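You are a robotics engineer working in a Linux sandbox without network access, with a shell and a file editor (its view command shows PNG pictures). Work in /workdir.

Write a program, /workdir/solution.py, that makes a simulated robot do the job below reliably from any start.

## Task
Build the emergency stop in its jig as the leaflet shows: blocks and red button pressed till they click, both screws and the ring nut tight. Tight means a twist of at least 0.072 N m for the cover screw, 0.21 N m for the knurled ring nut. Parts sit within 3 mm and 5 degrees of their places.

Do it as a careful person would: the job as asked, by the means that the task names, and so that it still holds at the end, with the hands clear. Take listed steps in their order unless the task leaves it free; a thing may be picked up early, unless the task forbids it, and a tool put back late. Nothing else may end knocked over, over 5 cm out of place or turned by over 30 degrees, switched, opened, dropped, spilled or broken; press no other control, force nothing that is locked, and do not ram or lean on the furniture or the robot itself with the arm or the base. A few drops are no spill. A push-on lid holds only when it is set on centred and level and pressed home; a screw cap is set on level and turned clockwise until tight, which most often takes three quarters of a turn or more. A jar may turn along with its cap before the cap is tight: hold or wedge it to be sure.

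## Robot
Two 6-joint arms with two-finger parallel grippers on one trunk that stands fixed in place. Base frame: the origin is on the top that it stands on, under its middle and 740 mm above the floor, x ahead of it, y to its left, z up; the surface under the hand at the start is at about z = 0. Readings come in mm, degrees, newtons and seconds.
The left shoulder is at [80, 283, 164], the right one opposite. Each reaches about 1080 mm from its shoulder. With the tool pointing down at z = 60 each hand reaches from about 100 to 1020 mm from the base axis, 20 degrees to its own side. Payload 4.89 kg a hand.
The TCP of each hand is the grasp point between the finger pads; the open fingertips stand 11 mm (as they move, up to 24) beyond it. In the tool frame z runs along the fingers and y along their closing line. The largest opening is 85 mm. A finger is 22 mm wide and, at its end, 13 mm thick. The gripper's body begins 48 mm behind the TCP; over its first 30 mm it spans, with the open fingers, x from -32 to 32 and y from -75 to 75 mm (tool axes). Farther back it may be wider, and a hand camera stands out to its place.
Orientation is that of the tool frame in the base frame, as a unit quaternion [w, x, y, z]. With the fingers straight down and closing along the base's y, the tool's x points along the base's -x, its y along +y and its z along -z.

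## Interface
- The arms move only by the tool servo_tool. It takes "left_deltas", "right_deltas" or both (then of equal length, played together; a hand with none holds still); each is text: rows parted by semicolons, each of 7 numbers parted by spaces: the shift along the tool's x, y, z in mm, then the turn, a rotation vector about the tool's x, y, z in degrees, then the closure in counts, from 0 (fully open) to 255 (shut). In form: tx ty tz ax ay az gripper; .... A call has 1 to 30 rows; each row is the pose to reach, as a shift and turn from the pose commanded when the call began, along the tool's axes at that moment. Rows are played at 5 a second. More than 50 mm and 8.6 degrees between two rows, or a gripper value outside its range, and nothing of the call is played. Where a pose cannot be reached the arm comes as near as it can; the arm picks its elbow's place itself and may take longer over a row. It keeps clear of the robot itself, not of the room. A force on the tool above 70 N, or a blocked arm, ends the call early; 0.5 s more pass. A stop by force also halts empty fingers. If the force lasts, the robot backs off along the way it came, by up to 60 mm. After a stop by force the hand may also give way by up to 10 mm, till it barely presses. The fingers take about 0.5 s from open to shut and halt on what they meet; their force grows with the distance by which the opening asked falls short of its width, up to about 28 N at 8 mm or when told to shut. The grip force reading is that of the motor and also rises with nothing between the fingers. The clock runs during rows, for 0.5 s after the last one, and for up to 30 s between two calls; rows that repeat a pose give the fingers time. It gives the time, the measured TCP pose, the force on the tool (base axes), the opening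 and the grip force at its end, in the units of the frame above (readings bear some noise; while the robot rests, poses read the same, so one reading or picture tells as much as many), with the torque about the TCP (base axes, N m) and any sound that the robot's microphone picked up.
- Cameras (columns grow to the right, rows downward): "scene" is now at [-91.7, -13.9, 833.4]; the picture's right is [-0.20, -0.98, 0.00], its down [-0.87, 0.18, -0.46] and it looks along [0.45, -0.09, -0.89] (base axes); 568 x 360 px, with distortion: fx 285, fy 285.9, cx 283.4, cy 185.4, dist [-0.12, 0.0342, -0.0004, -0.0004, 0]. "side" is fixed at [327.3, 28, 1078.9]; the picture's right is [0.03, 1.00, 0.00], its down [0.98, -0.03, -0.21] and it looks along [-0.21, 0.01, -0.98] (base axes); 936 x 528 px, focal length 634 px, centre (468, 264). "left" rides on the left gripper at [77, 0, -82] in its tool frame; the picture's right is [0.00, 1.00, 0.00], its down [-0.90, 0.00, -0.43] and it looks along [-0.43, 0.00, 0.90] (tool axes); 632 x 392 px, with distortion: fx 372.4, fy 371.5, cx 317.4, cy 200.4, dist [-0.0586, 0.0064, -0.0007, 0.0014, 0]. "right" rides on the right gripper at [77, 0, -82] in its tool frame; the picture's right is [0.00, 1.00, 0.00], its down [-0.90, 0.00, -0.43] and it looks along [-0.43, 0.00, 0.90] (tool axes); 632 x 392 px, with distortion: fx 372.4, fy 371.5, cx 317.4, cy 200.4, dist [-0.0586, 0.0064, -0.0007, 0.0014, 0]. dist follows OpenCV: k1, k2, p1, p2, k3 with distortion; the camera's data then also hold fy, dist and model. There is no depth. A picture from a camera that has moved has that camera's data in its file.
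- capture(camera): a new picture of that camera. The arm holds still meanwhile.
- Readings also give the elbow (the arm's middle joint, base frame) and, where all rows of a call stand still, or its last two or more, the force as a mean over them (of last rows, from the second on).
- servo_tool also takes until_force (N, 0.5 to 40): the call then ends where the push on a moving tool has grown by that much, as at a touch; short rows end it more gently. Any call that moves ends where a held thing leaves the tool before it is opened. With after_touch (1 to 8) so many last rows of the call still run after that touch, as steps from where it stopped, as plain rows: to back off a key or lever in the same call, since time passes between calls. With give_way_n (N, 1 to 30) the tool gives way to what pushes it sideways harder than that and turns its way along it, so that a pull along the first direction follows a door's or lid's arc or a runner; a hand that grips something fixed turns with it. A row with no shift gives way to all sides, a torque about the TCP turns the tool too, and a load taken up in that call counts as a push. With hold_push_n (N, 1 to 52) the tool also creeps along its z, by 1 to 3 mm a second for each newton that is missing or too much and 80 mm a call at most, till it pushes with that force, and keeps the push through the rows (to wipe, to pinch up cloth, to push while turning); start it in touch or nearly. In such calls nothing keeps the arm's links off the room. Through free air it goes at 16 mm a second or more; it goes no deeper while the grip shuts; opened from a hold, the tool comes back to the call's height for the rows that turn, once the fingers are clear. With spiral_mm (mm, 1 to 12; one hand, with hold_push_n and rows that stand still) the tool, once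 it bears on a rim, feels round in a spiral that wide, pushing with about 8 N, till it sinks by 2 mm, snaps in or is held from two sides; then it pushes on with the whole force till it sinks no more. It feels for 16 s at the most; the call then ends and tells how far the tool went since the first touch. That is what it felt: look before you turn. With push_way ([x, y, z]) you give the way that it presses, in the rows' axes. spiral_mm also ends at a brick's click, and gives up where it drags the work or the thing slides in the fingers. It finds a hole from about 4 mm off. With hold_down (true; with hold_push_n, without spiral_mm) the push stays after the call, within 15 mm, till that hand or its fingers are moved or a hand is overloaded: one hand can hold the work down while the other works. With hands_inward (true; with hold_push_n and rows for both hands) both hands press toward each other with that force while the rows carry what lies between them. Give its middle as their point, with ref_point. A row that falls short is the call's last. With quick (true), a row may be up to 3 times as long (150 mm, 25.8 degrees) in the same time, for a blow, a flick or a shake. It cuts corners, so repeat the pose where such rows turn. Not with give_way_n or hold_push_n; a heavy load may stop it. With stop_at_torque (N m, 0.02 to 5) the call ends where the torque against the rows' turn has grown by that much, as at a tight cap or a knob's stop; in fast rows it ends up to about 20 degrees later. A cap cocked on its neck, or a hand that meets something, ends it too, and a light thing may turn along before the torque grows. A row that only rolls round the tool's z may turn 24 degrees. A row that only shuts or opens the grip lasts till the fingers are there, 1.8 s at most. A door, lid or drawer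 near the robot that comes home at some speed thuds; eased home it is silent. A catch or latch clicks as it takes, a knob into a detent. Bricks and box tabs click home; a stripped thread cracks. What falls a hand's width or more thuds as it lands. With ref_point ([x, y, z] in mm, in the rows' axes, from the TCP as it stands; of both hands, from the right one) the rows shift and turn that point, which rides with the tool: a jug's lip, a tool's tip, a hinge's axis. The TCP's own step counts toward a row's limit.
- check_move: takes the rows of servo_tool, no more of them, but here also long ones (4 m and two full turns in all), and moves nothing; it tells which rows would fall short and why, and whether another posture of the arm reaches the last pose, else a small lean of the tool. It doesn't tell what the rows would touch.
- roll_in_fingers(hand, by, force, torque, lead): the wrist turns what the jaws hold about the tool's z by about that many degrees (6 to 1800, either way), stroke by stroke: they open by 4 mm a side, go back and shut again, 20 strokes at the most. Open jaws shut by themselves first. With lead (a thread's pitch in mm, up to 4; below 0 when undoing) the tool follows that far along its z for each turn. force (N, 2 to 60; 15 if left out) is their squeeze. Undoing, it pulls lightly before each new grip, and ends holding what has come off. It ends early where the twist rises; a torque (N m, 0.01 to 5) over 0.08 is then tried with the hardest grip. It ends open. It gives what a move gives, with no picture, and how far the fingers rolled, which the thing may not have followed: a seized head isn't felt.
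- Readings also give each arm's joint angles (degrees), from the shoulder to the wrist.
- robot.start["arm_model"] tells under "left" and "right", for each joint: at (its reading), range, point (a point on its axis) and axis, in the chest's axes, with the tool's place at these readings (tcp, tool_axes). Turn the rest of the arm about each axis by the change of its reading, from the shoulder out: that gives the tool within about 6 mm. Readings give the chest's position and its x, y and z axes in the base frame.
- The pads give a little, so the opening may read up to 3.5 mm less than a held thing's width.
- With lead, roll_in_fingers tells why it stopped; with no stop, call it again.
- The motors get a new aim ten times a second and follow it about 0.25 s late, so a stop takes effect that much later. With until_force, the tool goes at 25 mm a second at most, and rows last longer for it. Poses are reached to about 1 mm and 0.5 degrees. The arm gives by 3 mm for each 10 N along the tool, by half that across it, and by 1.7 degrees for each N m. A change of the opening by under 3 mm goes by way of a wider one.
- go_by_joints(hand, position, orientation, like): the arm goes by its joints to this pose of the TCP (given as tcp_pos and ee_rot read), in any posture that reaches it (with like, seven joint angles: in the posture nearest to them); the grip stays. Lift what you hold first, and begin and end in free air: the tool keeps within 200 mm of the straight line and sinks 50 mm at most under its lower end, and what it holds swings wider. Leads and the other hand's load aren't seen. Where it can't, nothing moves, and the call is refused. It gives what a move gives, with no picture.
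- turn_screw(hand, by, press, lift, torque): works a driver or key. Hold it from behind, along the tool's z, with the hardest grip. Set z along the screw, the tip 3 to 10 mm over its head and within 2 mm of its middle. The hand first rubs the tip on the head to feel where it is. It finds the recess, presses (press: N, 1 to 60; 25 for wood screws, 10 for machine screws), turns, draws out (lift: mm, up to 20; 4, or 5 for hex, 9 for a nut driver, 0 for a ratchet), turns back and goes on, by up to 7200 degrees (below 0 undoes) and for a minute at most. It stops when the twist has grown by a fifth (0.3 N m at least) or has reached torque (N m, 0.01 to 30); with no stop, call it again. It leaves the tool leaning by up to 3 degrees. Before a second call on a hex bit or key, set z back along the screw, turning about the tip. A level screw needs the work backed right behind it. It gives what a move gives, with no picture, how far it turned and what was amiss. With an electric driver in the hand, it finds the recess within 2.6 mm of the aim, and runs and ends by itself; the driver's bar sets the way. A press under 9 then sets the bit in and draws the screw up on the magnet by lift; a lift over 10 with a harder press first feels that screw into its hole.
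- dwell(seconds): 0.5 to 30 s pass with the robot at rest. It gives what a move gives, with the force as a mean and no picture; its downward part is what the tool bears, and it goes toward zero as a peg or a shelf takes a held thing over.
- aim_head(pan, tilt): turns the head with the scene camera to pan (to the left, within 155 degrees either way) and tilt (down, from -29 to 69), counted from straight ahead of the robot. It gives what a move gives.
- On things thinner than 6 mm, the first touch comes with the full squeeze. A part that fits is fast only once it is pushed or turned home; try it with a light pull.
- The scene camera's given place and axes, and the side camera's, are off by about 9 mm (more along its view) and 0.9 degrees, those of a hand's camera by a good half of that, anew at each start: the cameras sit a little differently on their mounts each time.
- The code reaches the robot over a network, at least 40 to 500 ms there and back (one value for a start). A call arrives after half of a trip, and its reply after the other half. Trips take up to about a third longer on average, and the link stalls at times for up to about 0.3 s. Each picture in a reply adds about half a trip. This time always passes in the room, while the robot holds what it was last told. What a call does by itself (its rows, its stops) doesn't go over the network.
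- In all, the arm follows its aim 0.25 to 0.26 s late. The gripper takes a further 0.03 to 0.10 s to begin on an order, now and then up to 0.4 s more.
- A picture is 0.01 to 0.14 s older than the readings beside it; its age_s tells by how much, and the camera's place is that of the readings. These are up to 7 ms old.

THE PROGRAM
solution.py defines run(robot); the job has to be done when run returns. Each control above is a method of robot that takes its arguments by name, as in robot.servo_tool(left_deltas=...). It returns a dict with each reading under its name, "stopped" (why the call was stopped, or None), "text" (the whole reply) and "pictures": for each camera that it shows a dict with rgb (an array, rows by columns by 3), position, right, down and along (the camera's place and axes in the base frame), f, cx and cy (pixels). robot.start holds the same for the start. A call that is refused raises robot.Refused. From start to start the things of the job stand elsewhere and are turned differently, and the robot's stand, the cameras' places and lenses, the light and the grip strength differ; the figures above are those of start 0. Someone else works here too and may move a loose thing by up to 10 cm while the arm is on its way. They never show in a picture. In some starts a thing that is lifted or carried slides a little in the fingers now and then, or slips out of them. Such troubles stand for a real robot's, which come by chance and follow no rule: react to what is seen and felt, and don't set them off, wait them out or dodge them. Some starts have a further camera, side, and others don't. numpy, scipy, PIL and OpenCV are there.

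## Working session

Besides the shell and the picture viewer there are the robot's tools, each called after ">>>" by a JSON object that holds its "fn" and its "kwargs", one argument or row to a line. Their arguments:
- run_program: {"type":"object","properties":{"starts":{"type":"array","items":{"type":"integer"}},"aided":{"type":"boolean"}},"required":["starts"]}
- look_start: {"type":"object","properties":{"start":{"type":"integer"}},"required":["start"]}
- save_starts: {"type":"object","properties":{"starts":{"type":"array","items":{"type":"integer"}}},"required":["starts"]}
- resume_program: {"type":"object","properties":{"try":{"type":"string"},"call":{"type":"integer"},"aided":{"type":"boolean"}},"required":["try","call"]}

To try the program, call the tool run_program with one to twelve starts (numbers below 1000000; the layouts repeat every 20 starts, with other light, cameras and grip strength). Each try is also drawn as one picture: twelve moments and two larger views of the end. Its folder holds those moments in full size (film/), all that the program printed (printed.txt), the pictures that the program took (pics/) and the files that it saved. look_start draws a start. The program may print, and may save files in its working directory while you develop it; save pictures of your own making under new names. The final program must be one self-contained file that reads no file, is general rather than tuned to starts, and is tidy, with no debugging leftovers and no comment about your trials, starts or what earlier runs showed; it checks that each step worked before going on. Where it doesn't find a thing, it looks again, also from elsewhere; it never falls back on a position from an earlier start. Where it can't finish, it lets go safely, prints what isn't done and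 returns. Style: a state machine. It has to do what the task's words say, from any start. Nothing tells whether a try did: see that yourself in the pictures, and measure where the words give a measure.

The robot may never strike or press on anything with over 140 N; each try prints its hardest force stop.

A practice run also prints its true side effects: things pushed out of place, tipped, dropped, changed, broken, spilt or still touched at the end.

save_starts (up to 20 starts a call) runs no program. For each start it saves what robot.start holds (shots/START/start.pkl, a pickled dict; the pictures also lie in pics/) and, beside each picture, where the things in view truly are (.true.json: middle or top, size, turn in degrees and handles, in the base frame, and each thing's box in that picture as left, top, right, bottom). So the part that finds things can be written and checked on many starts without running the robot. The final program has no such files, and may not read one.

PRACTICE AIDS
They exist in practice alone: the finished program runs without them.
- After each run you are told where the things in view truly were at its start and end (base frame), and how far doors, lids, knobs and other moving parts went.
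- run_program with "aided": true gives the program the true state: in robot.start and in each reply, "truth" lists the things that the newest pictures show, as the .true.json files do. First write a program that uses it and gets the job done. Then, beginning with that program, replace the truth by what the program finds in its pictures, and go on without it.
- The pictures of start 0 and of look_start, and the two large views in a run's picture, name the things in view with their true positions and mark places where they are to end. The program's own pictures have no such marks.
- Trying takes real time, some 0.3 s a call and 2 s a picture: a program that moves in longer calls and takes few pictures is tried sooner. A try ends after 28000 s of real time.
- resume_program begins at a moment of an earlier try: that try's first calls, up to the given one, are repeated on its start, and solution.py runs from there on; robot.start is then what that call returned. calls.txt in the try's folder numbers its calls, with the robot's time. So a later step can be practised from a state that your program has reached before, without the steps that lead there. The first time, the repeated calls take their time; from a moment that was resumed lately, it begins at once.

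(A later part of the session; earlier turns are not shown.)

```bash
cd /workdir; cat src/c_kin.py src/d_vision.py
```

```text
# ------------------------------------------------- arm model and obstacles

SIDE = {"left": 1, "right": -1}
OTHER = {"left": "right", "right": "left"}
UPPER_ARM, FOREARM, WRIST_STEP, TOOL_LENGTH = 425.0, 392.0, 100.0, 242.0
UPPER_ARM_OFFSET, FOREARM_OFFSET, WRIST_OFFSET = 138.0, 7.0, 134.0
ROLL_LIMIT = 172.0
ROOM = (vec(-300, -745, -100), vec(715, 745, 1300))


def fingertip(opening):
    """How far the fingertips stand beyond the TCP."""
    return float(np.interp(opening, [0, 20, 42, 58, 72, 85], [24, 24.2, 22.3, 19.5, 15.8, 11]))


def gripper_spheres(opening):
    """The gripper with its camera as spheres in the tool frame."""
    tip, pad = fingertip(opening), opening / 2
    chains = [beads([0, 0, -140], [0, 0, -95], 40, 3), beads([0, 0, -70], [0, 0, -70], 30, 1),
              beads([40, 0, -110], [79, 0, -92], 19, 3), beads([-42, 0, -102], [-42, 0, -82], 20, 2)]
    for s in BOTH:
        chains += [beads([0, s * 30, -68], [0, s * 58, -74], 20, 3),
                   beads([0, s * 60, -58], [0, s * 62, -44], 17, 2),
                   beads([0, s * (pad + 17), tip - 42], [0, s * (pad + 24), tip - 52], 15, 2)]
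        for x in BOTH:
            chains += [beads([4.5 * x, s * (pad + 6.5), tip - 6.5], [4.5 * x, s * (pad + 7.5), tip - 30], 6.5, 4),
                       beads([10 * x, s * (pad + 1), tip - 1], [10 * x, s * (pad + 12), tip - 1], 1, 2)]
    return join(chains)


MAST = join([beads([0, 0, 20], [0, 0, 60], 50, 2), beads([0, 0, 100], [-160, 0, 780], 30, 24),
             beads([-150, 0, 850], [-150, 0, 850], 130, 1)])
MAST_BAR = Solid(93, 113, 109, 25, x=-30)


class Skeleton:
    """One arm with its elbow up, for a row of tool poses (p: n x 3, R: n x 3 x 3)."""

    def __init__(self, hand, base, p, R):
        s, z_tool = SIDE[hand], R[:, :, 2]
        self.base, self.p, self.R = base, p, R
        self.wrist3 = p - TOOL_LENGTH * z_tool
        d = self.wrist3 - base
        radius = np.hypot(d[:, 0], d[:, 1])
        heading = np.arctan2(d[:, 1], d[:, 0]) + s * np.arcsin(np.minimum(WRIST_OFFSET / radius, 1))
        ahead = np.c_[np.cos(heading), np.sin(heading), 0 * heading]
        self.aside = s * np.c_[np.sin(heading), -np.cos(heading), 0 * heading]
        step = unit(s * np.cross(self.aside, z_tool))
        self.wrist2 = self.wrist3 - WRIST_STEP * step
        self.wrist1 = self.wrist2 - WRIST_OFFSET * self.aside
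        out, up = ((self.wrist1 - base) * ahead).sum(1), self.wrist1[:, 2] - base[2]
        span = np.clip(np.hypot(out, up), 40, UPPER_ARM + FOREARM)
        shoulder = np.arctan2(out, up) - np.arccos(np.clip(
            (span**2 + UPPER_ARM**2 - FOREARM**2) / (2 * span * UPPER_ARM), -1, 1))
        self.elbow = base + UPPER_ARM * (np.sin(shoulder)[:, None] * ahead + np.cos(shoulder)[:, None] * UP)
        self.heading = np.degrees(heading)
        self.roll = np.degrees(np.arctan2((np.cross(step, R[:, :, 0]) * z_tool).sum(1),
                                          -(step * R[:, :, 0]).sum(1)))
        self.reachable = ((radius > WRIST_OFFSET + 25) & (span > 135) & (span < 805)
                          & (np.degrees(shoulder) > -90) & (np.abs(self.roll) < ROLL_LIMIT)
                          & (np.abs(self.heading) < 160) & (np.abs((self.aside * z_tool).sum(1)) < 0.9))

    def spheres(self, tool):
        """Groups of spheres: column and upper arm, forearm, wrist, gripper."""
        side, base, z_tool = self.aside, np.broadcast_to(self.base, self.p.shape), self.R[:, :, 2]
        upper = join([beads(base - 120 * UP, base + 15 * UP, 62, 4),
                      beads(base + 50 * side, base + 152 * side, 62, 4),
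                      beads(base + UPPER_ARM_OFFSET * side, self.elbow + UPPER_ARM_OFFSET * side, 52, 11)])
        fore = join([beads(self.elbow + 25 * side, self.elbow + 148 * side, 58, 4),
                     beads(self.elbow + FOREARM_OFFSET * side, self.wrist1 + FOREARM_OFFSET * side, 41, 12),
                     beads(self.wrist1 - 14 * side, self.wrist1 + 50 * side, 42, 3)])
        step = unit(self.wrist3 - self.wrist2)
        wrist = join([beads(self.wrist2 - 50 * side, self.wrist2, 42, 2),
                      beads(self.wrist2 - 12 * step, self.wrist3, 42, 4),
                      beads(self.wrist3 - 20 * z_tool, self.wrist3 + 75 * z_tool, 42, 4)])
        gripper = (self.p[:, None] + tool[0] @ self.R.transpose(0, 2, 1), tool[1])
        return upper, fore, wrist, gripper



# ------------------------------------------------------------------ vision

def camera_pose(picture):
    u, _, vt = np.linalg.svd(np.c_[picture["right"], picture["down"], picture["along"]])
    return Pose(np.array(picture["position"], float), u @ vt)


def finger_solids(opening):
    tip, pad = fingertip(opening), opening / 2
    return [solid for s in BOTH for solid in (Solid(tip - 40, tip, 11, 6.5, y=s * (pad + 6.5)),
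                                              Solid(tip - 62, tip - 22, 14, 9, y=s * (pad + 13)),
                                              Solid(tip - 68, tip - 38, 18, 17, y=s * (pad + 17)))]


class View:
    """A picture from a hand's camera; sight tells for each pixel how far the robot itself lets it see."""

    def __init__(self, picture, arm, robot_spheres):
        self.rgb, self.arm, self.tool = picture["rgb"].astype(np.float32), arm, arm.pose
        self.size = vec(*self.rgb.shape[1::-1])
        self.focal = vec(picture["f"], picture.get("fy", picture["f"]))
        self.centre = vec(picture["cx"], picture["cy"])
        self.dist = np.array(picture.get("dist", np.zeros(5)), float)
        fingers = self.paint(self.tool.apply(s.corners) for s in finger_solids(arm.width))
        self.sight = np.full(fingers.shape, np.inf, np.float32)
        spheres = zip(self.pose.inv().apply(robot_spheres[0]), robot_spheres[1])
        for centre, radius in sorted(spheres, key=lambda s: -s[0][2]):
            if centre[2] > 1.5 * radius and norm(centre[:2]) < 1.3 * centre[2] + radius:
                u, v = self.pixels(centre[None])[0]
                cv2.circle(self.sight, (int(u), int(v)), int(self.focal[0] * (radius + 14) / centre[2]),
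                           centre[2] - 0.3 * radius, -1)
        self.sight[cv2.dilate(fingers, np.ones((5, 5), np.uint8)) > 0] = 0
        self.blind = np.isfinite(self.sight).astype(np.uint8)

    @property
    def pose(self):
        return self.tool @ self.arm.mount

    @cached_property
    def colours(self):
        """Masks of the colours, judged against the green of the bench."""
        rgb = cv2.GaussianBlur(self.rgb, (0, 0), 0.8) + 4
        greenish = 3 * rgb[..., 1] > 1.1 * rgb.sum(2)
        bench = np.median(rgb[greenish], axis=0) if greenish.mean() > 0.01 else vec(80, 100, 86)
        r, g, b = np.log(rgb / bench).transpose(2, 0, 1)
        light, r, b = (r + g + b) / 3, r - g, b - g
        red = (r > 0.42) & (r + 0.6 * b > 0.5)
        neutral = (np.hypot(r - 0.2, b - 0.14) < 0.13) & (r + b > 0.17) & (self.blind == 0)
        return {"bench": np.hypot(r, b) < 0.1, "red": red, "green": (r + b < -0.16) & (r < 0),
                "yellow": (b < -0.42) & (np.abs(r - 0.33) < 0.18) & (light > -0.5),
                "wood": (r > 0.22) & (r - b > 0.36) & ~red, "blue": (b - 0.5 * r > 0.28) & (self.blind == 0),
                "grey": neutral, "white": neutral & (light > -0.3) & (r - b > 0.08),
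                "steel": (r - b < 0.36) & (r + b > 0.17) & (b < 0.25) & ~red & (self.blind == 0),
                "black": (neutral & (light < 0.2)) | ((light < -1) & (r > 0.1) & ~red & (self.blind == 0))}

    def pixels(self, points):
        """Where points given in the camera's frame show."""
        k1, k2, p1, p2, k3 = self.dist
        x, y = (points[:, :2] / np.maximum(points[:, 2:], 5)).T
        r = np.minimum(x * x + y * y, 2.0)
        gain = 1 + r * (k1 + r * (k2 + r * k3))
        return np.c_[x * gain + 2 * p1 * x * y + p2 * (r + 2 * x * x),
                     y * gain + 2 * p2 * x * y + p1 * (r + 2 * y * y)] * self.focal + self.centre

    def project(self, points):
        return self.pixels(self.pose.inv().apply(points))

    def hit(self, pixel, z):
        """The point at height z that shows at this pixel, or None."""
        lens = np.array([[self.focal[0], 0, self.centre[0]], [0, self.focal[1], self.centre[1]], UP])
        pose = self.pose
        ray = pose.R @ np.append(cv2.undistortPoints(np.reshape(pixel, (1, 1, 2)), lens, self.dist), 1)
        return pose.p + ray * (z - pose.p[2]) / ray[2] if ray[2] < -0.3 else None

    def paint(self, clouds):
        """A mask of the convex outlines of these sets of points."""
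        mask = np.zeros(self.rgb.shape[:2], np.uint8)
        for cloud in clouds:
            fill_outline(mask, self.project(cloud))
        return mask

    def shows(self, points):
        """Whether points given in the camera's frame are in sight."""
        pixels = self.pixels(points)
        u, v = np.clip(pixels, 0, self.size - 1).astype(int).T
        return ((pixels > 6) & (pixels < self.size - 7)).all(1) & (points[:, 2] < self.sight[v, u])

    def nearest_edges(self, pixels, normals, reach):
        """For each pixel: how far along its normal the likeliest edge lies, and how strong it is."""
        steps, profiles = np.arange(-reach - 2.5, reach + 2.6, 0.5), 0
        for side in (-1, 0, 1):
            spots = pixels[:, None] + steps[:, None] * normals[:, None] + side * (normals[:, ::-1] * (1, -1))[:, None]
            profiles += cv2.remap(self.rgb, spots.astype(np.float32), None, cv2.INTER_CUBIC,
                                  borderMode=cv2.BORDER_REPLICATE) / 3
        slope = 2 * norm(gaussian_filter1d(profiles, 1.2, axis=1, order=1)) * 110 / max(self.rgb[::8, ::8].mean(), 40)
        before, here, after = slope[:, :-2], slope[:, 1:-1], slope[:, 2:]
        steps = steps[1:-1]
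        peaks = here * ((here > before) & (here >= after) & (np.abs(steps) <= reach))
        best = np.arange(len(pixels)), (np.sqrt(peaks) * np.exp(-0.5 * (steps / reach) ** 2)).argmax(1)
        between = 0.5 * (before - after)[best] / np.minimum((before - 2 * here + after)[best], -1e-6)
        return steps[best[1]] + 0.5 * np.clip(between, -1, 1), peaks[best]


def fill_outline(mask, pixels, value=1):
    corners = np.round(np.clip(pixels, -3000, 3000) * 16).astype(np.int32)
    cv2.fillConvexPoly(mask, cv2.convexHull(corners), value, shift=4)


@dataclass
class Sighting:
    """A shape in a view; place(x) gives the poses of camera and shape for the unknowns x."""
    view: View
    shape: Shape
    place: callable
    covers: list = ()       # things that may stand before it

    def in_camera(self, x):
        eye, pose = self.place(x)
        return eye.inv() @ pose

    def matches(self, x, reach):
        """The shape's edge points in sight, with the pixels, normals and weights of the edges found for them."""
        view, (eye, pose), seen = self.view, self.place(x), self.in_camera(x)
        points, along = self.shape.edges(seen.inv().p)
        pixels = view.pixels(seen.apply(points))
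        normals = unit(view.pixels(seen.apply(points + 0.2 * along)) - pixels)[:, ::-1] * (-1, 1)
        keep = view.shows(seen.apply(points))
        for thing in self.covers:
            keep &= ~thing.hides(pose.apply(points), eye.p)
        if not keep.any():
            return points[keep], pixels[keep], normals[keep], np.zeros(0)
        offsets, strengths = view.nearest_edges(pixels[keep], normals[keep], reach)
        weights = np.clip((strengths - 3) / 12, 0, 1)
        return points[keep], pixels[keep] + offsets[:, None] * normals[keep], normals[keep], weights


def misses(sightings, found, x):
    """How far each edge point lies from the edge found for it, in pixels."""
    return [((s.view.pixels(s.in_camera(x).apply(points)) - pixels) * normals).sum(1)
            for s, (points, pixels, normals, _) in zip(sightings, found)]


def adjust(sightings, found, x, spread, reach):
    """One robust Gauss-Newton step for unknowns that are zero, give or take spread."""
    first, *moved = [np.concatenate(misses(sightings, found, x + e)) for e in (0, *0.01 * np.eye(len(x)))]
    slopes, prior = (np.array(moved) - first).T / 0.01, 0.25 / np.square(spread)
    weights, step = np.concatenate([f[3] for f in found]), 0 * x
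    for scale in np.geomspace(reach, max(0.3, reach / 5), 6):
        weighted = slopes.T * weights / (1 + ((first + slopes @ step) / scale) ** 2)
        step = -np.linalg.solve(weighted @ slopes + np.diag(prior), weighted @ first + prior * x)
    return x + step


def fit_edges(sightings, spread, reaches=(5, 3, 2, 1.5), x=None):
    """The unknowns that lay the shapes' edges on those in the pictures, and for each
    sighting the share of its edge points that then agree."""
    x = np.zeros(len(spread)) if x is None else x
    for reach in reaches:
        found = [s.matches(x, reach) for s in sightings]
        x = adjust(sightings, found, x, spread, reach)
    return x, [float((np.minimum(3 * f[3], 1) * (np.abs(m) < 0.8)).sum() / (len(m) + 2))
               for m, f in zip(misses(sightings, found, x), found)]


def slid(pose, x):
    """The pose moved over the bench by x[0], x[1] and turned about the vertical by x[2]."""
    return pose.turned(x[2] * UP).shifted(vec(x[0], x[1], 0))


def nudged(pose, x):
    """The pose shifted by x[:3] and turned by x[3:6] in its own axes."""
    return pose @ Pose(x[:3], turn(x[3:6]))


def best_fit(sighting, spread, starts, reaches=(3, 2, 1.5)):
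    """Fits from one start after another, till the edges agree well; gives the best unknowns and agreement."""
    best = None, -1.0
    for start in starts:
        x, (agreement,) = fit_edges([sighting], spread, reaches, np.array(start, float))
        if agreement > best[1] + 0.03:
            best = x, agreement
        if agreement > 0.7:
            break
    return best


def refine(view, shape, pose, covers=()):
    """The pose on the bench that fits the picture's edges best, and how well they agree."""
    eye = view.pose
    starts = [0 * UP] + [norm(eye.p - pose.p) / 60 * toward(pose.yaw + a) for a in (0, 180, 90, 270)]
    x, agreement = best_fit(Sighting(view, shape, lambda x: (eye, slid(pose, x)), covers), (4, 4, 8), starts)
    return slid(pose, x), agreement


def fit_held(view, shape, pose):
    """The pose in the tool frame of a thing that may have slid or swung between the pads, and its agreement."""
    pivot, down = vec(0, 0, 15), -view.tool.R[2] * (1, 0, 1)
    step = math.degrees(2.5 / norm(pose.apply(shape.corners) - pivot).max())    # moves its far end by 2.5 mm

    def held(x):
        return pose.turned(step * x[3:6], pivot).shifted(x[:3] + 2.5 * x[6] * down)

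    sighting = Sighting(view, shape, lambda x: (view.arm.mount, held(x)))
    x, agreement = best_fit(sighting, (0.5, 0.3, 0.5, 0.3, 0.3, 0.15, 0.1), [np.zeros(7)])
    if agreement < 0.7:
        starts = sorted(itertools.product(range(-3, 4), range(-1, 5)), key=lambda s: abs(s[0]) + abs(s[1]))
        other = best_fit(sighting, (0.5, 0.3, 0.5, 0.5, 2, 0.15, 2), [(0, 0, 0, 0, a, 0, b) for a, b in starts])
        if other[1] - 0.015 * (abs(other[0][4]) + abs(other[0][6])) > agreement + 0.05:
            x, agreement = other
    return held(x), agreement


def fit_height(view, shape, seat, covers):
    """How far a part stands above its seat, and how well the edges then agree."""
    sighting = Sighting(view, shape, lambda x: (view.pose, seat.shifted(x)), covers)
    x, agreement = best_fit(sighting, (0.3, 0.3, 4), [z * UP for z in (0, 2.5, 5, 8)])
    return x[2], agreement


def calibrate(arm, views, rough, jig, case):
    """Fits the camera's place on the hand to views of the jig (rough: its pose as each view has it).
    Gives that place, the poses of jig and case, and how well each view agrees."""
    found = []
    for view, pose in zip(views, rough):
        alone = Sighting(view, JIG, lambda x, view=view, pose=pose: (view.pose, nudged(pose, x)))
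        found.append(alone.matches(fit_edges([alone], (6, 6, 10, 1, 1, 2), (12, 8, 5, 3, 2))[0], 1.5))

    def sightings(shape, place):
        return [Sighting(v, shape, lambda x, v=v: (v.tool @ nudged(arm.mount, x), place(x))) for v in views]

    def jig_at(x):
        return slid(jig, x[6:9])

    def case_at(x):
        return slid(case, x[6:9] + x[9:12])

    x, spread = np.zeros(12), (5, 5, 8, 1, 1, 1, 10, 10, 3, 0.7, 0.7, 0.7)
    for reach in (30, 10, 3):
        x = adjust(sightings(JIG, jig_at), found, x, spread, reach)
    x, agreements = fit_edges(sightings(JIG, jig_at) + sightings(CASE, case_at), spread, (3, 2, 1.5, 1.5), x)
    return nudged(arm.mount, x), jig_at(x), case_at(x), np.reshape(agreements, (2, -1))


# ----------------------------------------------------------------- finding

STANDING, ON_SIDE, ON_END = (0, 0, 0), (90, 0, 0), (0, 90, 0)
RESTS = {JIG: [STANDING], TRAY: [STANDING], LEAFLET: [(0, 26, 0)], DRIVER: [(0, 87.5, 0)],
         CONTACT: [STANDING, ON_SIDE, ON_END], TERMINAL: [STANDING, ON_SIDE, ON_END],
         COVER: [STANDING, ON_SIDE], RING: [STANDING], NUT: [STANDING, ON_END],
         SCREW: [(0, 87, 0)], BUTTON: [(0, 60, 0)]}
NEUTRALS = ("grey", "steel", "black", "white")
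IN_TRAY = {SCREW: -25.0, RING: 12.0, NUT: 0.0, BUTTON: -10.0}     # a part's foot above the tray's top, in its holder


@dataclass
class Find:
    pose: Pose
    overlap: float
    ground: float
    likely: float           # a bonus for the way of resting
    agreement: float = 0.0

    @property
    def score(self):
        return self.overlap + 0.4 * self.agreement + self.likely

    def credible(self, shape):
        return self.score > 0.85 and self.agreement > (0.3 if shape in (DRIVER, SCREW) else 0.55)


def climb(shape, pose, score):
    """The best pose on the bench near this one, by steps that get smaller, and its score."""
    best, turns = score(pose), shape.period > 0 or pose.tilt > 5
    step = np.clip(0.06 * np.ptp(shape.corners, axis=0).max(), 3, 40)
    for size in step * 0.5 ** np.arange(4):
        for _ in range(12):
            tries = [pose.shifted(size * toward(a)) for a in (0, 90, 180, 270)]
            tries += [pose.turned(s * size / step * 8 * UP, pose.apply(shape.middle)) for s in BOTH if turns]
            scores = [score(q) for q in tries]
            if max(scores) <= best:
                break
            best, pose = max(scores), tries[int(np.argmax(scores))]
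    return pose, best


class Finder:
    """Looks in one view for a shape, by laying its outline on the patches of its colour."""

    def __init__(self, view, shape, others):
        self.view, self.shape, self.others = view, shape, others
        self.solids = [s for s in shape.bodies if s.colour == shape.colour]
        self.to_camera = view.pose.inv()
        self.unseen = 0.03 if shape is LEAFLET else 0.25    # how much a hidden part of the outline counts against it
        taken = view.paint(t.pose.apply(s.corners) for t in others if t.shape is not TRAY for s in t.shape.bodies
                           if (t.shape is LEAFLET or s.colour == shape.colour or shape.colour in NEUTRALS)
                           and self.to_camera.apply(t.pose.apply(s.corners))[:, 2].min() > 10)
        taken = cv2.dilate(taken, np.ones((7, 7), np.uint8))
        own = (view.colours[shape.colour] & (taken == 0)).astype(np.uint8)
        own = cv2.morphologyEx(own, cv2.MORPH_CLOSE, np.ones((3, 3), np.uint8))
        self.patches = cv2.findContours(own, cv2.RETR_EXTERNAL, cv2.CHAIN_APPROX_SIMPLE)[0]
        self.own = cv2.drawContours(own, self.patches, -1, 1, -1)
        self.ground = view.colours["bench"] | view.colours["wood"]
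        against = np.where((view.blind | taken) > 0, self.unseen, np.where(self.ground, 1.0, 0.45))
        self.against = (against * (1 - self.own)).astype(np.float32)

    def outlines(self, pose, ground):
        return [self.view.pixels(self.to_camera.apply(np.maximum(pose.apply(s.corners), (-1e4, -1e4, ground))))
                for s in self.solids]

    def overlap(self, pose, ground):
        shared, joined = self.areas(pose, ground)
        return shared / joined

    def areas(self, pose, ground):
        """The shared and the joined area of the outline and the pixels of its colour in and near it."""
        outlines = self.outlines(pose, ground)
        low, high = np.vstack(outlines).min(0), np.vstack(outlines).max(0)
        band = int(np.clip(0.25 * min(np.ptp(o, axis=0).max() for o in outlines), 3, 60))
        (u0, v0), (u1, v1) = np.clip([low - band, high + band + 1], 0, self.view.size).astype(int)
        if u1 - u0 < 4 or v1 - v0 < 4:
            return 0.0, 1.0
        inside = np.zeros((v1 - v0, u1 - u0), np.uint8)
        for outline in outlines:
            fill_outline(inside, outline - (u0, v0))
        own, seen = self.own[v0:v1, u0:u1], cv2.countNonZero(inside)
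        near = cv2.dilate(inside, np.ones((2 * band + 1, 2 * band + 1), np.uint8))
        whole = seen if (low > 0).all() and (high < self.view.size).all() else max(seen, area_of(outlines))
        against = cv2.mean(self.against[v0:v1, u0:u1], inside)[0] * seen + self.unseen * (whole - seen)
        return cv2.countNonZero(own & inside), cv2.countNonZero(own & near) + against + 1

    def rests(self, pixel):
        """The ways that the shape may rest where this pixel shows: (pose, height of the ground, bonus)."""
        shape, ground, rests = self.shape, 0.0, []
        for base in self.others:
            if base.shape in (TRAY, JIG) and shape not in (TRAY, JIG, LEAFLET):
                top = base.shape.solids[0]
                spot = self.view.hit(pixel, top.z1 + 10)
                if spot is not None and (np.abs(base.pose.inv().apply(spot)[:2]) < top.half[:2] + 3).all():
                    ground = top.z1
                    if base.shape is TRAY and shape in IN_TRAY:
                        rests.append((upright(z=ground + IN_TRAY[shape], yaw=base.pose.yaw), ground, 0.1))
        for tilt in RESTS[shape]:
            pose = Pose(0 * UP, turn(tilt))
            pose = pose.raised(ground - pose.apply(shape.corners)[:, 2].min())
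            rests.append((pose, ground, 0.0 if tilt == RESTS[shape][0] else -0.05))
        return rests

    def finds_at(self, pixel, area):
        finds = []
        for rest, ground, likely in self.rests(pixel):
            period = 360 if rest.tilt > 5 else self.shape.period
            starts = []
            for solid in self.solids if self.shape is DRIVER else [max(self.solids, key=lambda s: s.half.prod())]:
                spot = self.view.hit(pixel, max(rest.apply(solid.middle)[2], ground + 2))
                if spot is None or norm(spot[:2]) > 700:
                    continue
                pose = rest.shifted((spot - rest.apply(solid.middle)) * (1 - UP))
                if self.unseen / 2 < area / max(area_of(self.outlines(pose, ground)), 1) < 5:
                    starts += [pose.turned(yaw * UP, spot) for yaw in np.arange(0, max(period, 1), 20)]
            if self.shape is LEAFLET:   # it faces the robot's work
                starts = [q for q in starts if abs(wrap(q.yaw - bearing(q.p - self.others[0].pose.p))) < 60]
            starts.sort(key=lambda q: -self.overlap(q, ground))
            chosen = starts[:1] + [q for q in starts[1:] if q.angle_to(starts[0]) > 50][:1]
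            finds += [Find(*climb(self.shape, q, lambda q: self.overlap(q, ground)), ground, likely) for q in chosen]
        return finds

    def on_bench(self, patch):
        """Whether bench or wood shows round the patch."""
        rim = cv2.drawContours(np.zeros_like(self.own), [patch], -1, 1, 21) > self.own
        return self.ground[rim].mean() > 0.15

    def finds(self, near=None, within=150.0):
        """The likely poses of the shape in the view (near a point, if one is given), best first."""
        finds = []
        patches = (p for p in sorted(self.patches, key=cv2.contourArea, reverse=True)
                   if cv2.contourArea(p) >= 8 and self.on_bench(p))
        for moments in map(cv2.moments, itertools.islice(patches, 12)):
            pixel = vec(moments["m10"], moments["m01"]) / moments["m00"]
            spot = self.view.hit(pixel, 25)
            if spot is not None and (near is None or norm((spot - near)[:2]) < within):
                finds += self.finds_at(pixel, moments["m00"])
        finds = sorted((f for f in finds if f.overlap > 0.35), key=lambda f: -f.overlap - f.likely)[:6]
        for find in finds:
            covers = [t for t in self.others if norm(t.middle - find.pose.p) < 220]
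            pose, find.agreement = refine(self.view, self.shape, find.pose, covers)
            if self.overlap(pose, find.ground) > find.overlap - 0.08:
                find.pose = pose
        return sorted(finds, key=lambda f: -f.score)


def area_of(outlines):
    return sum(cv2.contourArea(cv2.convexHull(o.astype(np.float32))) for o in outlines)


def find_leaflet(views, jig):
    """The pose of the standing leaflet, of which each view may show only a part, or None."""
    finders, fits = [Finder(view, LEAFLET, [jig]) for view in views], []

    def overlap(pose):
        shared, joined = np.sum([finder.areas(pose, 0.0) for finder in finders], axis=0)
        return shared / joined

    def printed(pose):
        return sum((v.paint([pose.apply(LEAFLET.corners)]) & v.colours["yellow"]).sum() for v in views) > 40

    for rough in [find.pose for finder in finders for find in finder.finds()[:2] if printed(find.pose)]:
        sightings = [Sighting(v, LEAFLET, lambda x, v=v: (v.pose, slid(rough, x))) for v in views]
        x, agreements = fit_edges(sightings, (20, 20, 8), (30, 20, 12, 8, 5, 3, 2))
        fits.append((overlap(slid(rough, x)) + 0.5 * max(agreements), slid(rough, x)))
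    return max(fits, key=lambda fit: fit[0])[1] if fits else None
```

```bash
cd /workdir; cat src/e_motion.py
```

```text
# ------------------------------------------------------------------ motion

FREE_GAP = 14.0     # kept from things on the way between two places
PARKED_GAP = 40.0   # kept between the arms on top of what the robot itself asks for


@dataclass(eq=False)
class Load:
    """A thing in the fingers, its pose in the tool frame and its width."""
    thing: Thing
    pose: Pose
    width: float
    origin: Pose = None     # the tool's pose where the thing was taken


def tool_spheres(opening, load=None):
    spheres = gripper_spheres(opening)
    if load is None:
        return spheres
    centres, radii = load.thing.shape.spheres
    return join([spheres, (load.pose.apply(centres), radii)])


def arms_gap(a, b, between_hands=25.0):
    """By how much two arms (sphere groups) are farther apart than the robot asks for."""
    links_a, links_b = join(a[:3]), join(b[:3])
    return np.min([gap(links_a, links_b) - 48, gap(links_a, b[3]) - 25,
                   gap(a[3], links_b) - 25, gap(a[3], b[3]) - between_hands], axis=0)


class Arm:
    """One arm: its readings, the pose it was last sent to (aim), and its moves."""

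    def __init__(self, rig, hand):
        self.rig, self.hand = rig, hand
        start = rig.readings
        self.base = np.add(start["arm_model"][hand]["point"][0], start["chest position"])
        self.aim, self.aim_doubt = self.pose, 1.0
        self.mount = self.pose.inv() @ camera_pose(start["pictures"][hand])
        self.opening, self.load = 85.0, None

    def read(self, name):
        return np.array(self.rig.readings[f"{self.hand}_{name}"], float)

    @property
    def pose(self):
        return Pose(self.read("tcp_pos"), Rotation.from_quat(np.roll(self.read("ee_rot"), -1)).as_matrix())

    @property
    def force(self):
        return self.read("contact_force")

    @property
    def width(self):
        return float(self.read("width"))

    @property
    def partner(self):
        return self.rig.arms[OTHER[self.hand]]

    # What the arm takes up, and how much room it has.

    def skeleton(self, poses):
        return Skeleton(self.hand, self.base, np.array([q.p for q in poses]), np.array([q.R for q in poses]))

    def tool(self):
        return tool_spheres(max(self.width, self.opening), self.load)

    def body(self, poses=None, tool=None):
        return self.skeleton(poses or [self.pose]).spheres(tool or self.tool())

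    def own_room(self, poses, tool):
        """By how much each gap to the arm itself, the mast and the walls exceeds its least (poses x kinds)."""
        bones = self.skeleton(poses)
        upper, fore, wrist, hand = bones.spheres(tool)
        centres, radii = whole = join([upper, fore, wrist, hand])
        walls = np.minimum(centres - ROOM[0], ROOM[1] - centres).min(-1) - radii
        column = beads(self.partner.base - 120 * UP, self.partner.base + 15 * UP, 62, 4)
        return np.c_[np.where(bones.reachable, 500, -500), gap(wrist, upper) - 45, gap(hand, upper) - 22,
                     gap(hand, fore) - 10, gap(whole, MAST) - 12, gap(hand, column) - 25,
                     walls[:, len(upper[1]):].min(1)]

    def bench_room(self, poses, tool, without=()):
        """The least gap to the bench and the things on it, for each pose."""
        centres, radii = spheres = join(self.body(poses, tool)[1:])
        lowest = (centres[..., 2] - radii).min(1)
        gaps = [lowest - self.rig.floor]
        for thing in self.rig.standing():
            if thing not in without and thing.top + 60 > lowest.min():
                gaps.append(thing.gap(spheres) - thing.doubt)
        return np.min(gaps, axis=0)

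    def room(self, poses, tool):
        return np.c_[self.own_room(poses, tool), self.bench_room(poses, tool) - FREE_GAP,
                     arms_gap(self.body(poses, tool), self.partner.body())]

    def stations(self, heights, roll):
        """Upright poses round the arm's base, with its last joint at this angle."""
        spots = [pointing_down(self.base * (1 - UP) + radius * toward(angle) + z * UP)
                 for z in heights for radius in (290, 390, 490, 590) for angle in range(-140, 141, 20)]
        return [pointing_down(q.p, heading + roll) for q, heading in zip(spots, self.skeleton(spots).heading)]

    def lookouts(self, target, distance, aside=0.0):
        """Roomy poses from which the camera sees the target that far ahead (and aside), nearest first."""
        poses = [pointing_down(0 * UP, yaw, lean) for lean in (0, -15, 15) for yaw in range(0, 360, 30)]
        poses = [q.shifted(target - (q @ self.mount).apply([aside, -0.06 * distance, distance])) for q in poses]
        tool = self.tool()
        room = np.c_[self.own_room(poses, tool), self.bench_room(poses, tool) - FREE_GAP].min(1)
        costs = [self.aim.angle_to(q) + 10 * (180 - q.tilt) + 8 * max(30 - r, 0) for q, r in zip(poses, room)]
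        return [poses[i] for i in np.argsort(costs) if room[i] > 5]

    def view_of(self, picture):
        links = [(c[0], r) for c, r in self.body()[:3] + self.partner.body()]
        feet = beads(self.base * (1 - UP), self.partner.base * (1 - UP), 64, 2)
        return View(picture, self, join(links + [feet, MAST, MAST_BAR.spheres()]))

    def look(self):
        return self.view_of(self.rig.call("capture", camera=self.hand)["pictures"][self.hand])

    # Paths.

    def between(self, a, b, step, angle=8.0):
        """Poses after a up to b, turning the way that the last joint can go."""
        bones = self.skeleton([a, b])
        leans, yaws = [swing(-UP, q.R[:, 2]) for q in (a, b)], []
        for q, lean, rough in zip((a, b), leans, bones.heading + bones.roll):
            yaws.append(rough + wrap(bearing((turn(-lean) @ q.R @ DOWNWARD)[:, 0]) - rough))
        count = max(1, math.ceil(norm(b.p - a.p) / step),
                    math.ceil((norm(leans[1] - leans[0]) + abs(yaws[1] - yaws[0])) / angle))
        share = np.arange(1, count + 1)[:, None] / count
        axes = turn(leans[0] + share * (leans[1] - leans[0])) @ turn((yaws[0] + share * (yaws[1] - yaws[0])) * UP)
        return [Pose(p, R @ DOWNWARD) for p, R in zip(a.p + share * (b.p - a.p), axes)]

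    def route(self, goal, tool):
        """The corners of a clear way to the goal: a lazy search over a grid of stations."""
        ends = [self.aim, goal]
        end_room = self.room(ends, tool)
        if end_room[1].min() < -FREE_GAP:
            raise Blocked(f"the {self.hand} arm has no room at its goal")
        lifts = [(end.at_height(z), np.minimum(room, 0)) for end, room in zip(ends, end_room)
                 for z in (end.p[2] + 40, 200, 270, 340, 430, 540, 650) if z > end.p[2]]
        rolls = np.clip(self.skeleton(ends).roll, -150, 150)
        grid = [q for roll in rolls for q in self.stations((220, 340, 480, 650), roll)]
        nodes = ends + [q for q, _ in lifts] + grid
        room = self.room(nodes, tool)
        least = np.vstack([end_room] + [r for _, r in lifts] + [0 * room[-len(grid):]])
        keep = np.flatnonzero((room >= np.minimum(least, 0) - 1).all(1))
        nodes, least = [nodes[i] for i in keep], np.minimum(room[keep], 0) - 1.5
        bones = self.skeleton(nodes)
        places = np.c_[bones.p, 1.5 * bones.roll, 2 * bones.heading, 100 * bones.R[:, :, 2]]
        costs, clear = norm(places[:, None] - places) + 60, set()
        for _ in range(400):
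            before = dijkstra(costs, indices=1, return_predecessors=True)[1]
            way = [0]
            while way[-1] not in (1, -9999):
                way.append(before[way[-1]])
            if way[-1] != 1:
                break
            for i, j in zip(way, way[1:]):
                if (i, j) not in clear:
                    poses = [nodes[i]] + self.between(nodes[i], nodes[j], 16, 6)
                    if (np.abs(np.diff(self.skeleton(poses).roll)).max() > 40
                            or (self.room(poses, tool) < np.minimum(least[i], least[j])).any()):
                        costs[i, j] = costs[j, i] = 0
                        break
                    clear.add((i, j))
            else:
                return [nodes[i] for i in way]
        raise Blocked(f"the {self.hand} arm finds no clear way")

    # Moves.

    def rows(self, poses):
        closure = int(round(np.clip(3 * (85 - self.opening), 0, 255)))
        steps = [self.aim.inv() @ q for q in poses]
        return "; ".join(" ".join(f"{v:.2f}" for v in (*d.p, *rotvec_of(d.R))) + f" {closure}" for d in steps)

    def send(self, poses, **options):
        """Plays one call's worth of poses; tells whether it was stopped on the way."""
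        reply = self.rig.call("servo_tool", **{f"{self.hand}_deltas": self.rows(poses)}, **options)
        goal, here = poses[-1], self.pose
        self.aim_doubt += 0.02 + (norm(goal.p - self.aim.p) / 200) ** 2
        stopped = bool(reply["stopped"]) or "out of reach" in reply["text"]
        if stopped or "hold_push_n" in options:
            self.take_aim()
        elif norm(self.force) < 2:
            trust = self.aim_doubt / (self.aim_doubt + 1)
            self.aim_doubt *= 1 - trust
            self.aim = goal.turned(trust * rotvec_of(here.R @ goal.R.T)).shifted(trust * (here.p - goal.p))
        else:
            self.aim = goal
        self.check_load()
        return stopped

    def take_aim(self):
        """After a call that steered by itself: the aim is the pose without the arm's give."""
        here = self.pose
        give = here.R.T @ self.force * vec(0.15, 0.15, 0.3) * (norm(self.force) > 2)
        self.aim, self.aim_doubt = here.shifted(-here.R @ give), 2.0

    def check_load(self):
        if self.load and self.opening == 0 and self.width < 0.35 * self.load.width:
            thing, self.load = self.load.thing, None
            thing.lose(self.pose.p)
            raise Dropped(f"the {thing.name} has left the {self.hand} hand")

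    def play(self, poses, **options):
        while poses:
            count = 1
            while count < min(30, len(poses)) and self.aim.angle_to(poses[count]) < 165:
                count += 1
            if self.send(poses[:count], **options):
                return True
            poses = poses[count:]
        return False

    def line(self, goal, step=25.0, rest=0):
        """Straight to the goal, through free air."""
        if self.play(self.between(self.aim, goal, step) + [goal] * rest):
            raise Blocked(f"the {self.hand} arm was stopped short of its goal")

    def touch(self, goal, force=3.0, step=4.0):
        """Slowly toward the goal; tells whether something was met first."""
        return self.play(self.between(self.aim, goal, step), until_force=force)

    def settle(self, goal, within=0.8):
        """To the goal, correcting until the reading agrees with it."""
        if norm(self.aim.p - goal.p) > 1 or self.aim.angle_to(goal) > 0.5:
            self.line(goal, 10)
        for _ in range(6):
            error = self.pose.p - goal.p
            if norm(error) < within:
                break
            self.line(self.aim.shifted(-0.6 * error))

    def go(self, goal):
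        """To the goal by a clear way."""
        corners = self.route(goal, self.tool())
        poses = [q for a, b in zip(corners, corners[1:]) for q in self.between(a, b, 32 if self.load else 45)]
        if self.play(poses + [goal] * 2):
            raise Blocked(f"the {self.hand} arm was stopped on its way")

    def travel(self, goal, onward=()):
        """To the goal, once the other arm has left room there and at the onward poses."""
        self.make_room([goal, *onward])
        self.go(goal)

    def back_off(self, distance):
        self.line(self.aim.shifted(-distance * self.aim.R[:, 2]))

    def open(self, opening):
        self.opening = opening
        self.send([self.aim] * 3)

    def parking(self, body):
        """Where this arm can stand clear of the other one's body (at several poses), best first."""
        spots = self.stations((430, 650), float(np.clip(self.skeleton([self.aim]).roll[0], -120, 120)))
        tool = self.tool()
        fits = np.c_[self.own_room(spots, tool), self.bench_room(spots, tool) - 2 * FREE_GAP].min(1) > 5
        spots = [self.aim] + [q for q, ok in zip(spots, fits) if ok]
        mine = self.body(spots, tool)
        gaps = np.min([arms_gap(mine, [(c[i], r) for c, r in body]) for i in range(len(body[0][0]))], axis=0)
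        costs = np.array([norm(q.p - self.aim.p) for q in spots]) - 20 * np.minimum(gaps, 2 * PARKED_GAP)
        if gaps[0] > PARKED_GAP:
            costs[0] = -np.inf
        return [(spots[i], gaps[i]) for i in np.argsort(costs) if gaps[i] > 0]

    def make_room(self, poses):
        """Parks the other arm where it leaves room for this one at these poses."""
        other = self.partner
        for attempt in range(2):
            for spot, _ in other.parking(self.body([self.aim] + poses))[:4]:
                if spot is other.aim or succeeds(other.go, spot):
                    return
            if attempt == 0 and not any(succeeds(self.go, q) for q, _ in self.parking(other.body())[1:4]):
                break
        raise Blocked(f"the {other.hand} arm cannot get out of the way")


def succeeds(move, *arguments):
    try:
        move(*arguments)
    except Blocked:
        return False
    return True


class Rig:
    """The robot, its latest readings and what is known of the bench."""

    def __init__(self, robot, things):
        self.robot, self.readings, self.things = robot, dict(robot.start), things
        self.floor = 300.0      # the hands stay above this until the bench has been seen
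        self.clicks = 0
        self.arms = {hand: Arm(self, hand) for hand in SIDE}

    def call(self, control, **arguments):
        try:
            reply = getattr(self.robot, control)(**arguments)
        except self.robot.Refused as refusal:
            raise Blocked(f"{control} was refused: {refusal}") from refusal
        self.readings.update(reply)
        self.clicks += any(sound in str(reply.get("heard")) for sound in ("snap", "click"))
        return reply

    def standing(self):
        """The things whose place is known and that are in no hand."""
        held = [arm.load.thing for arm in self.arms.values() if arm.load]
        return [t for t in self.things if t.pose is not None and t not in held]
```

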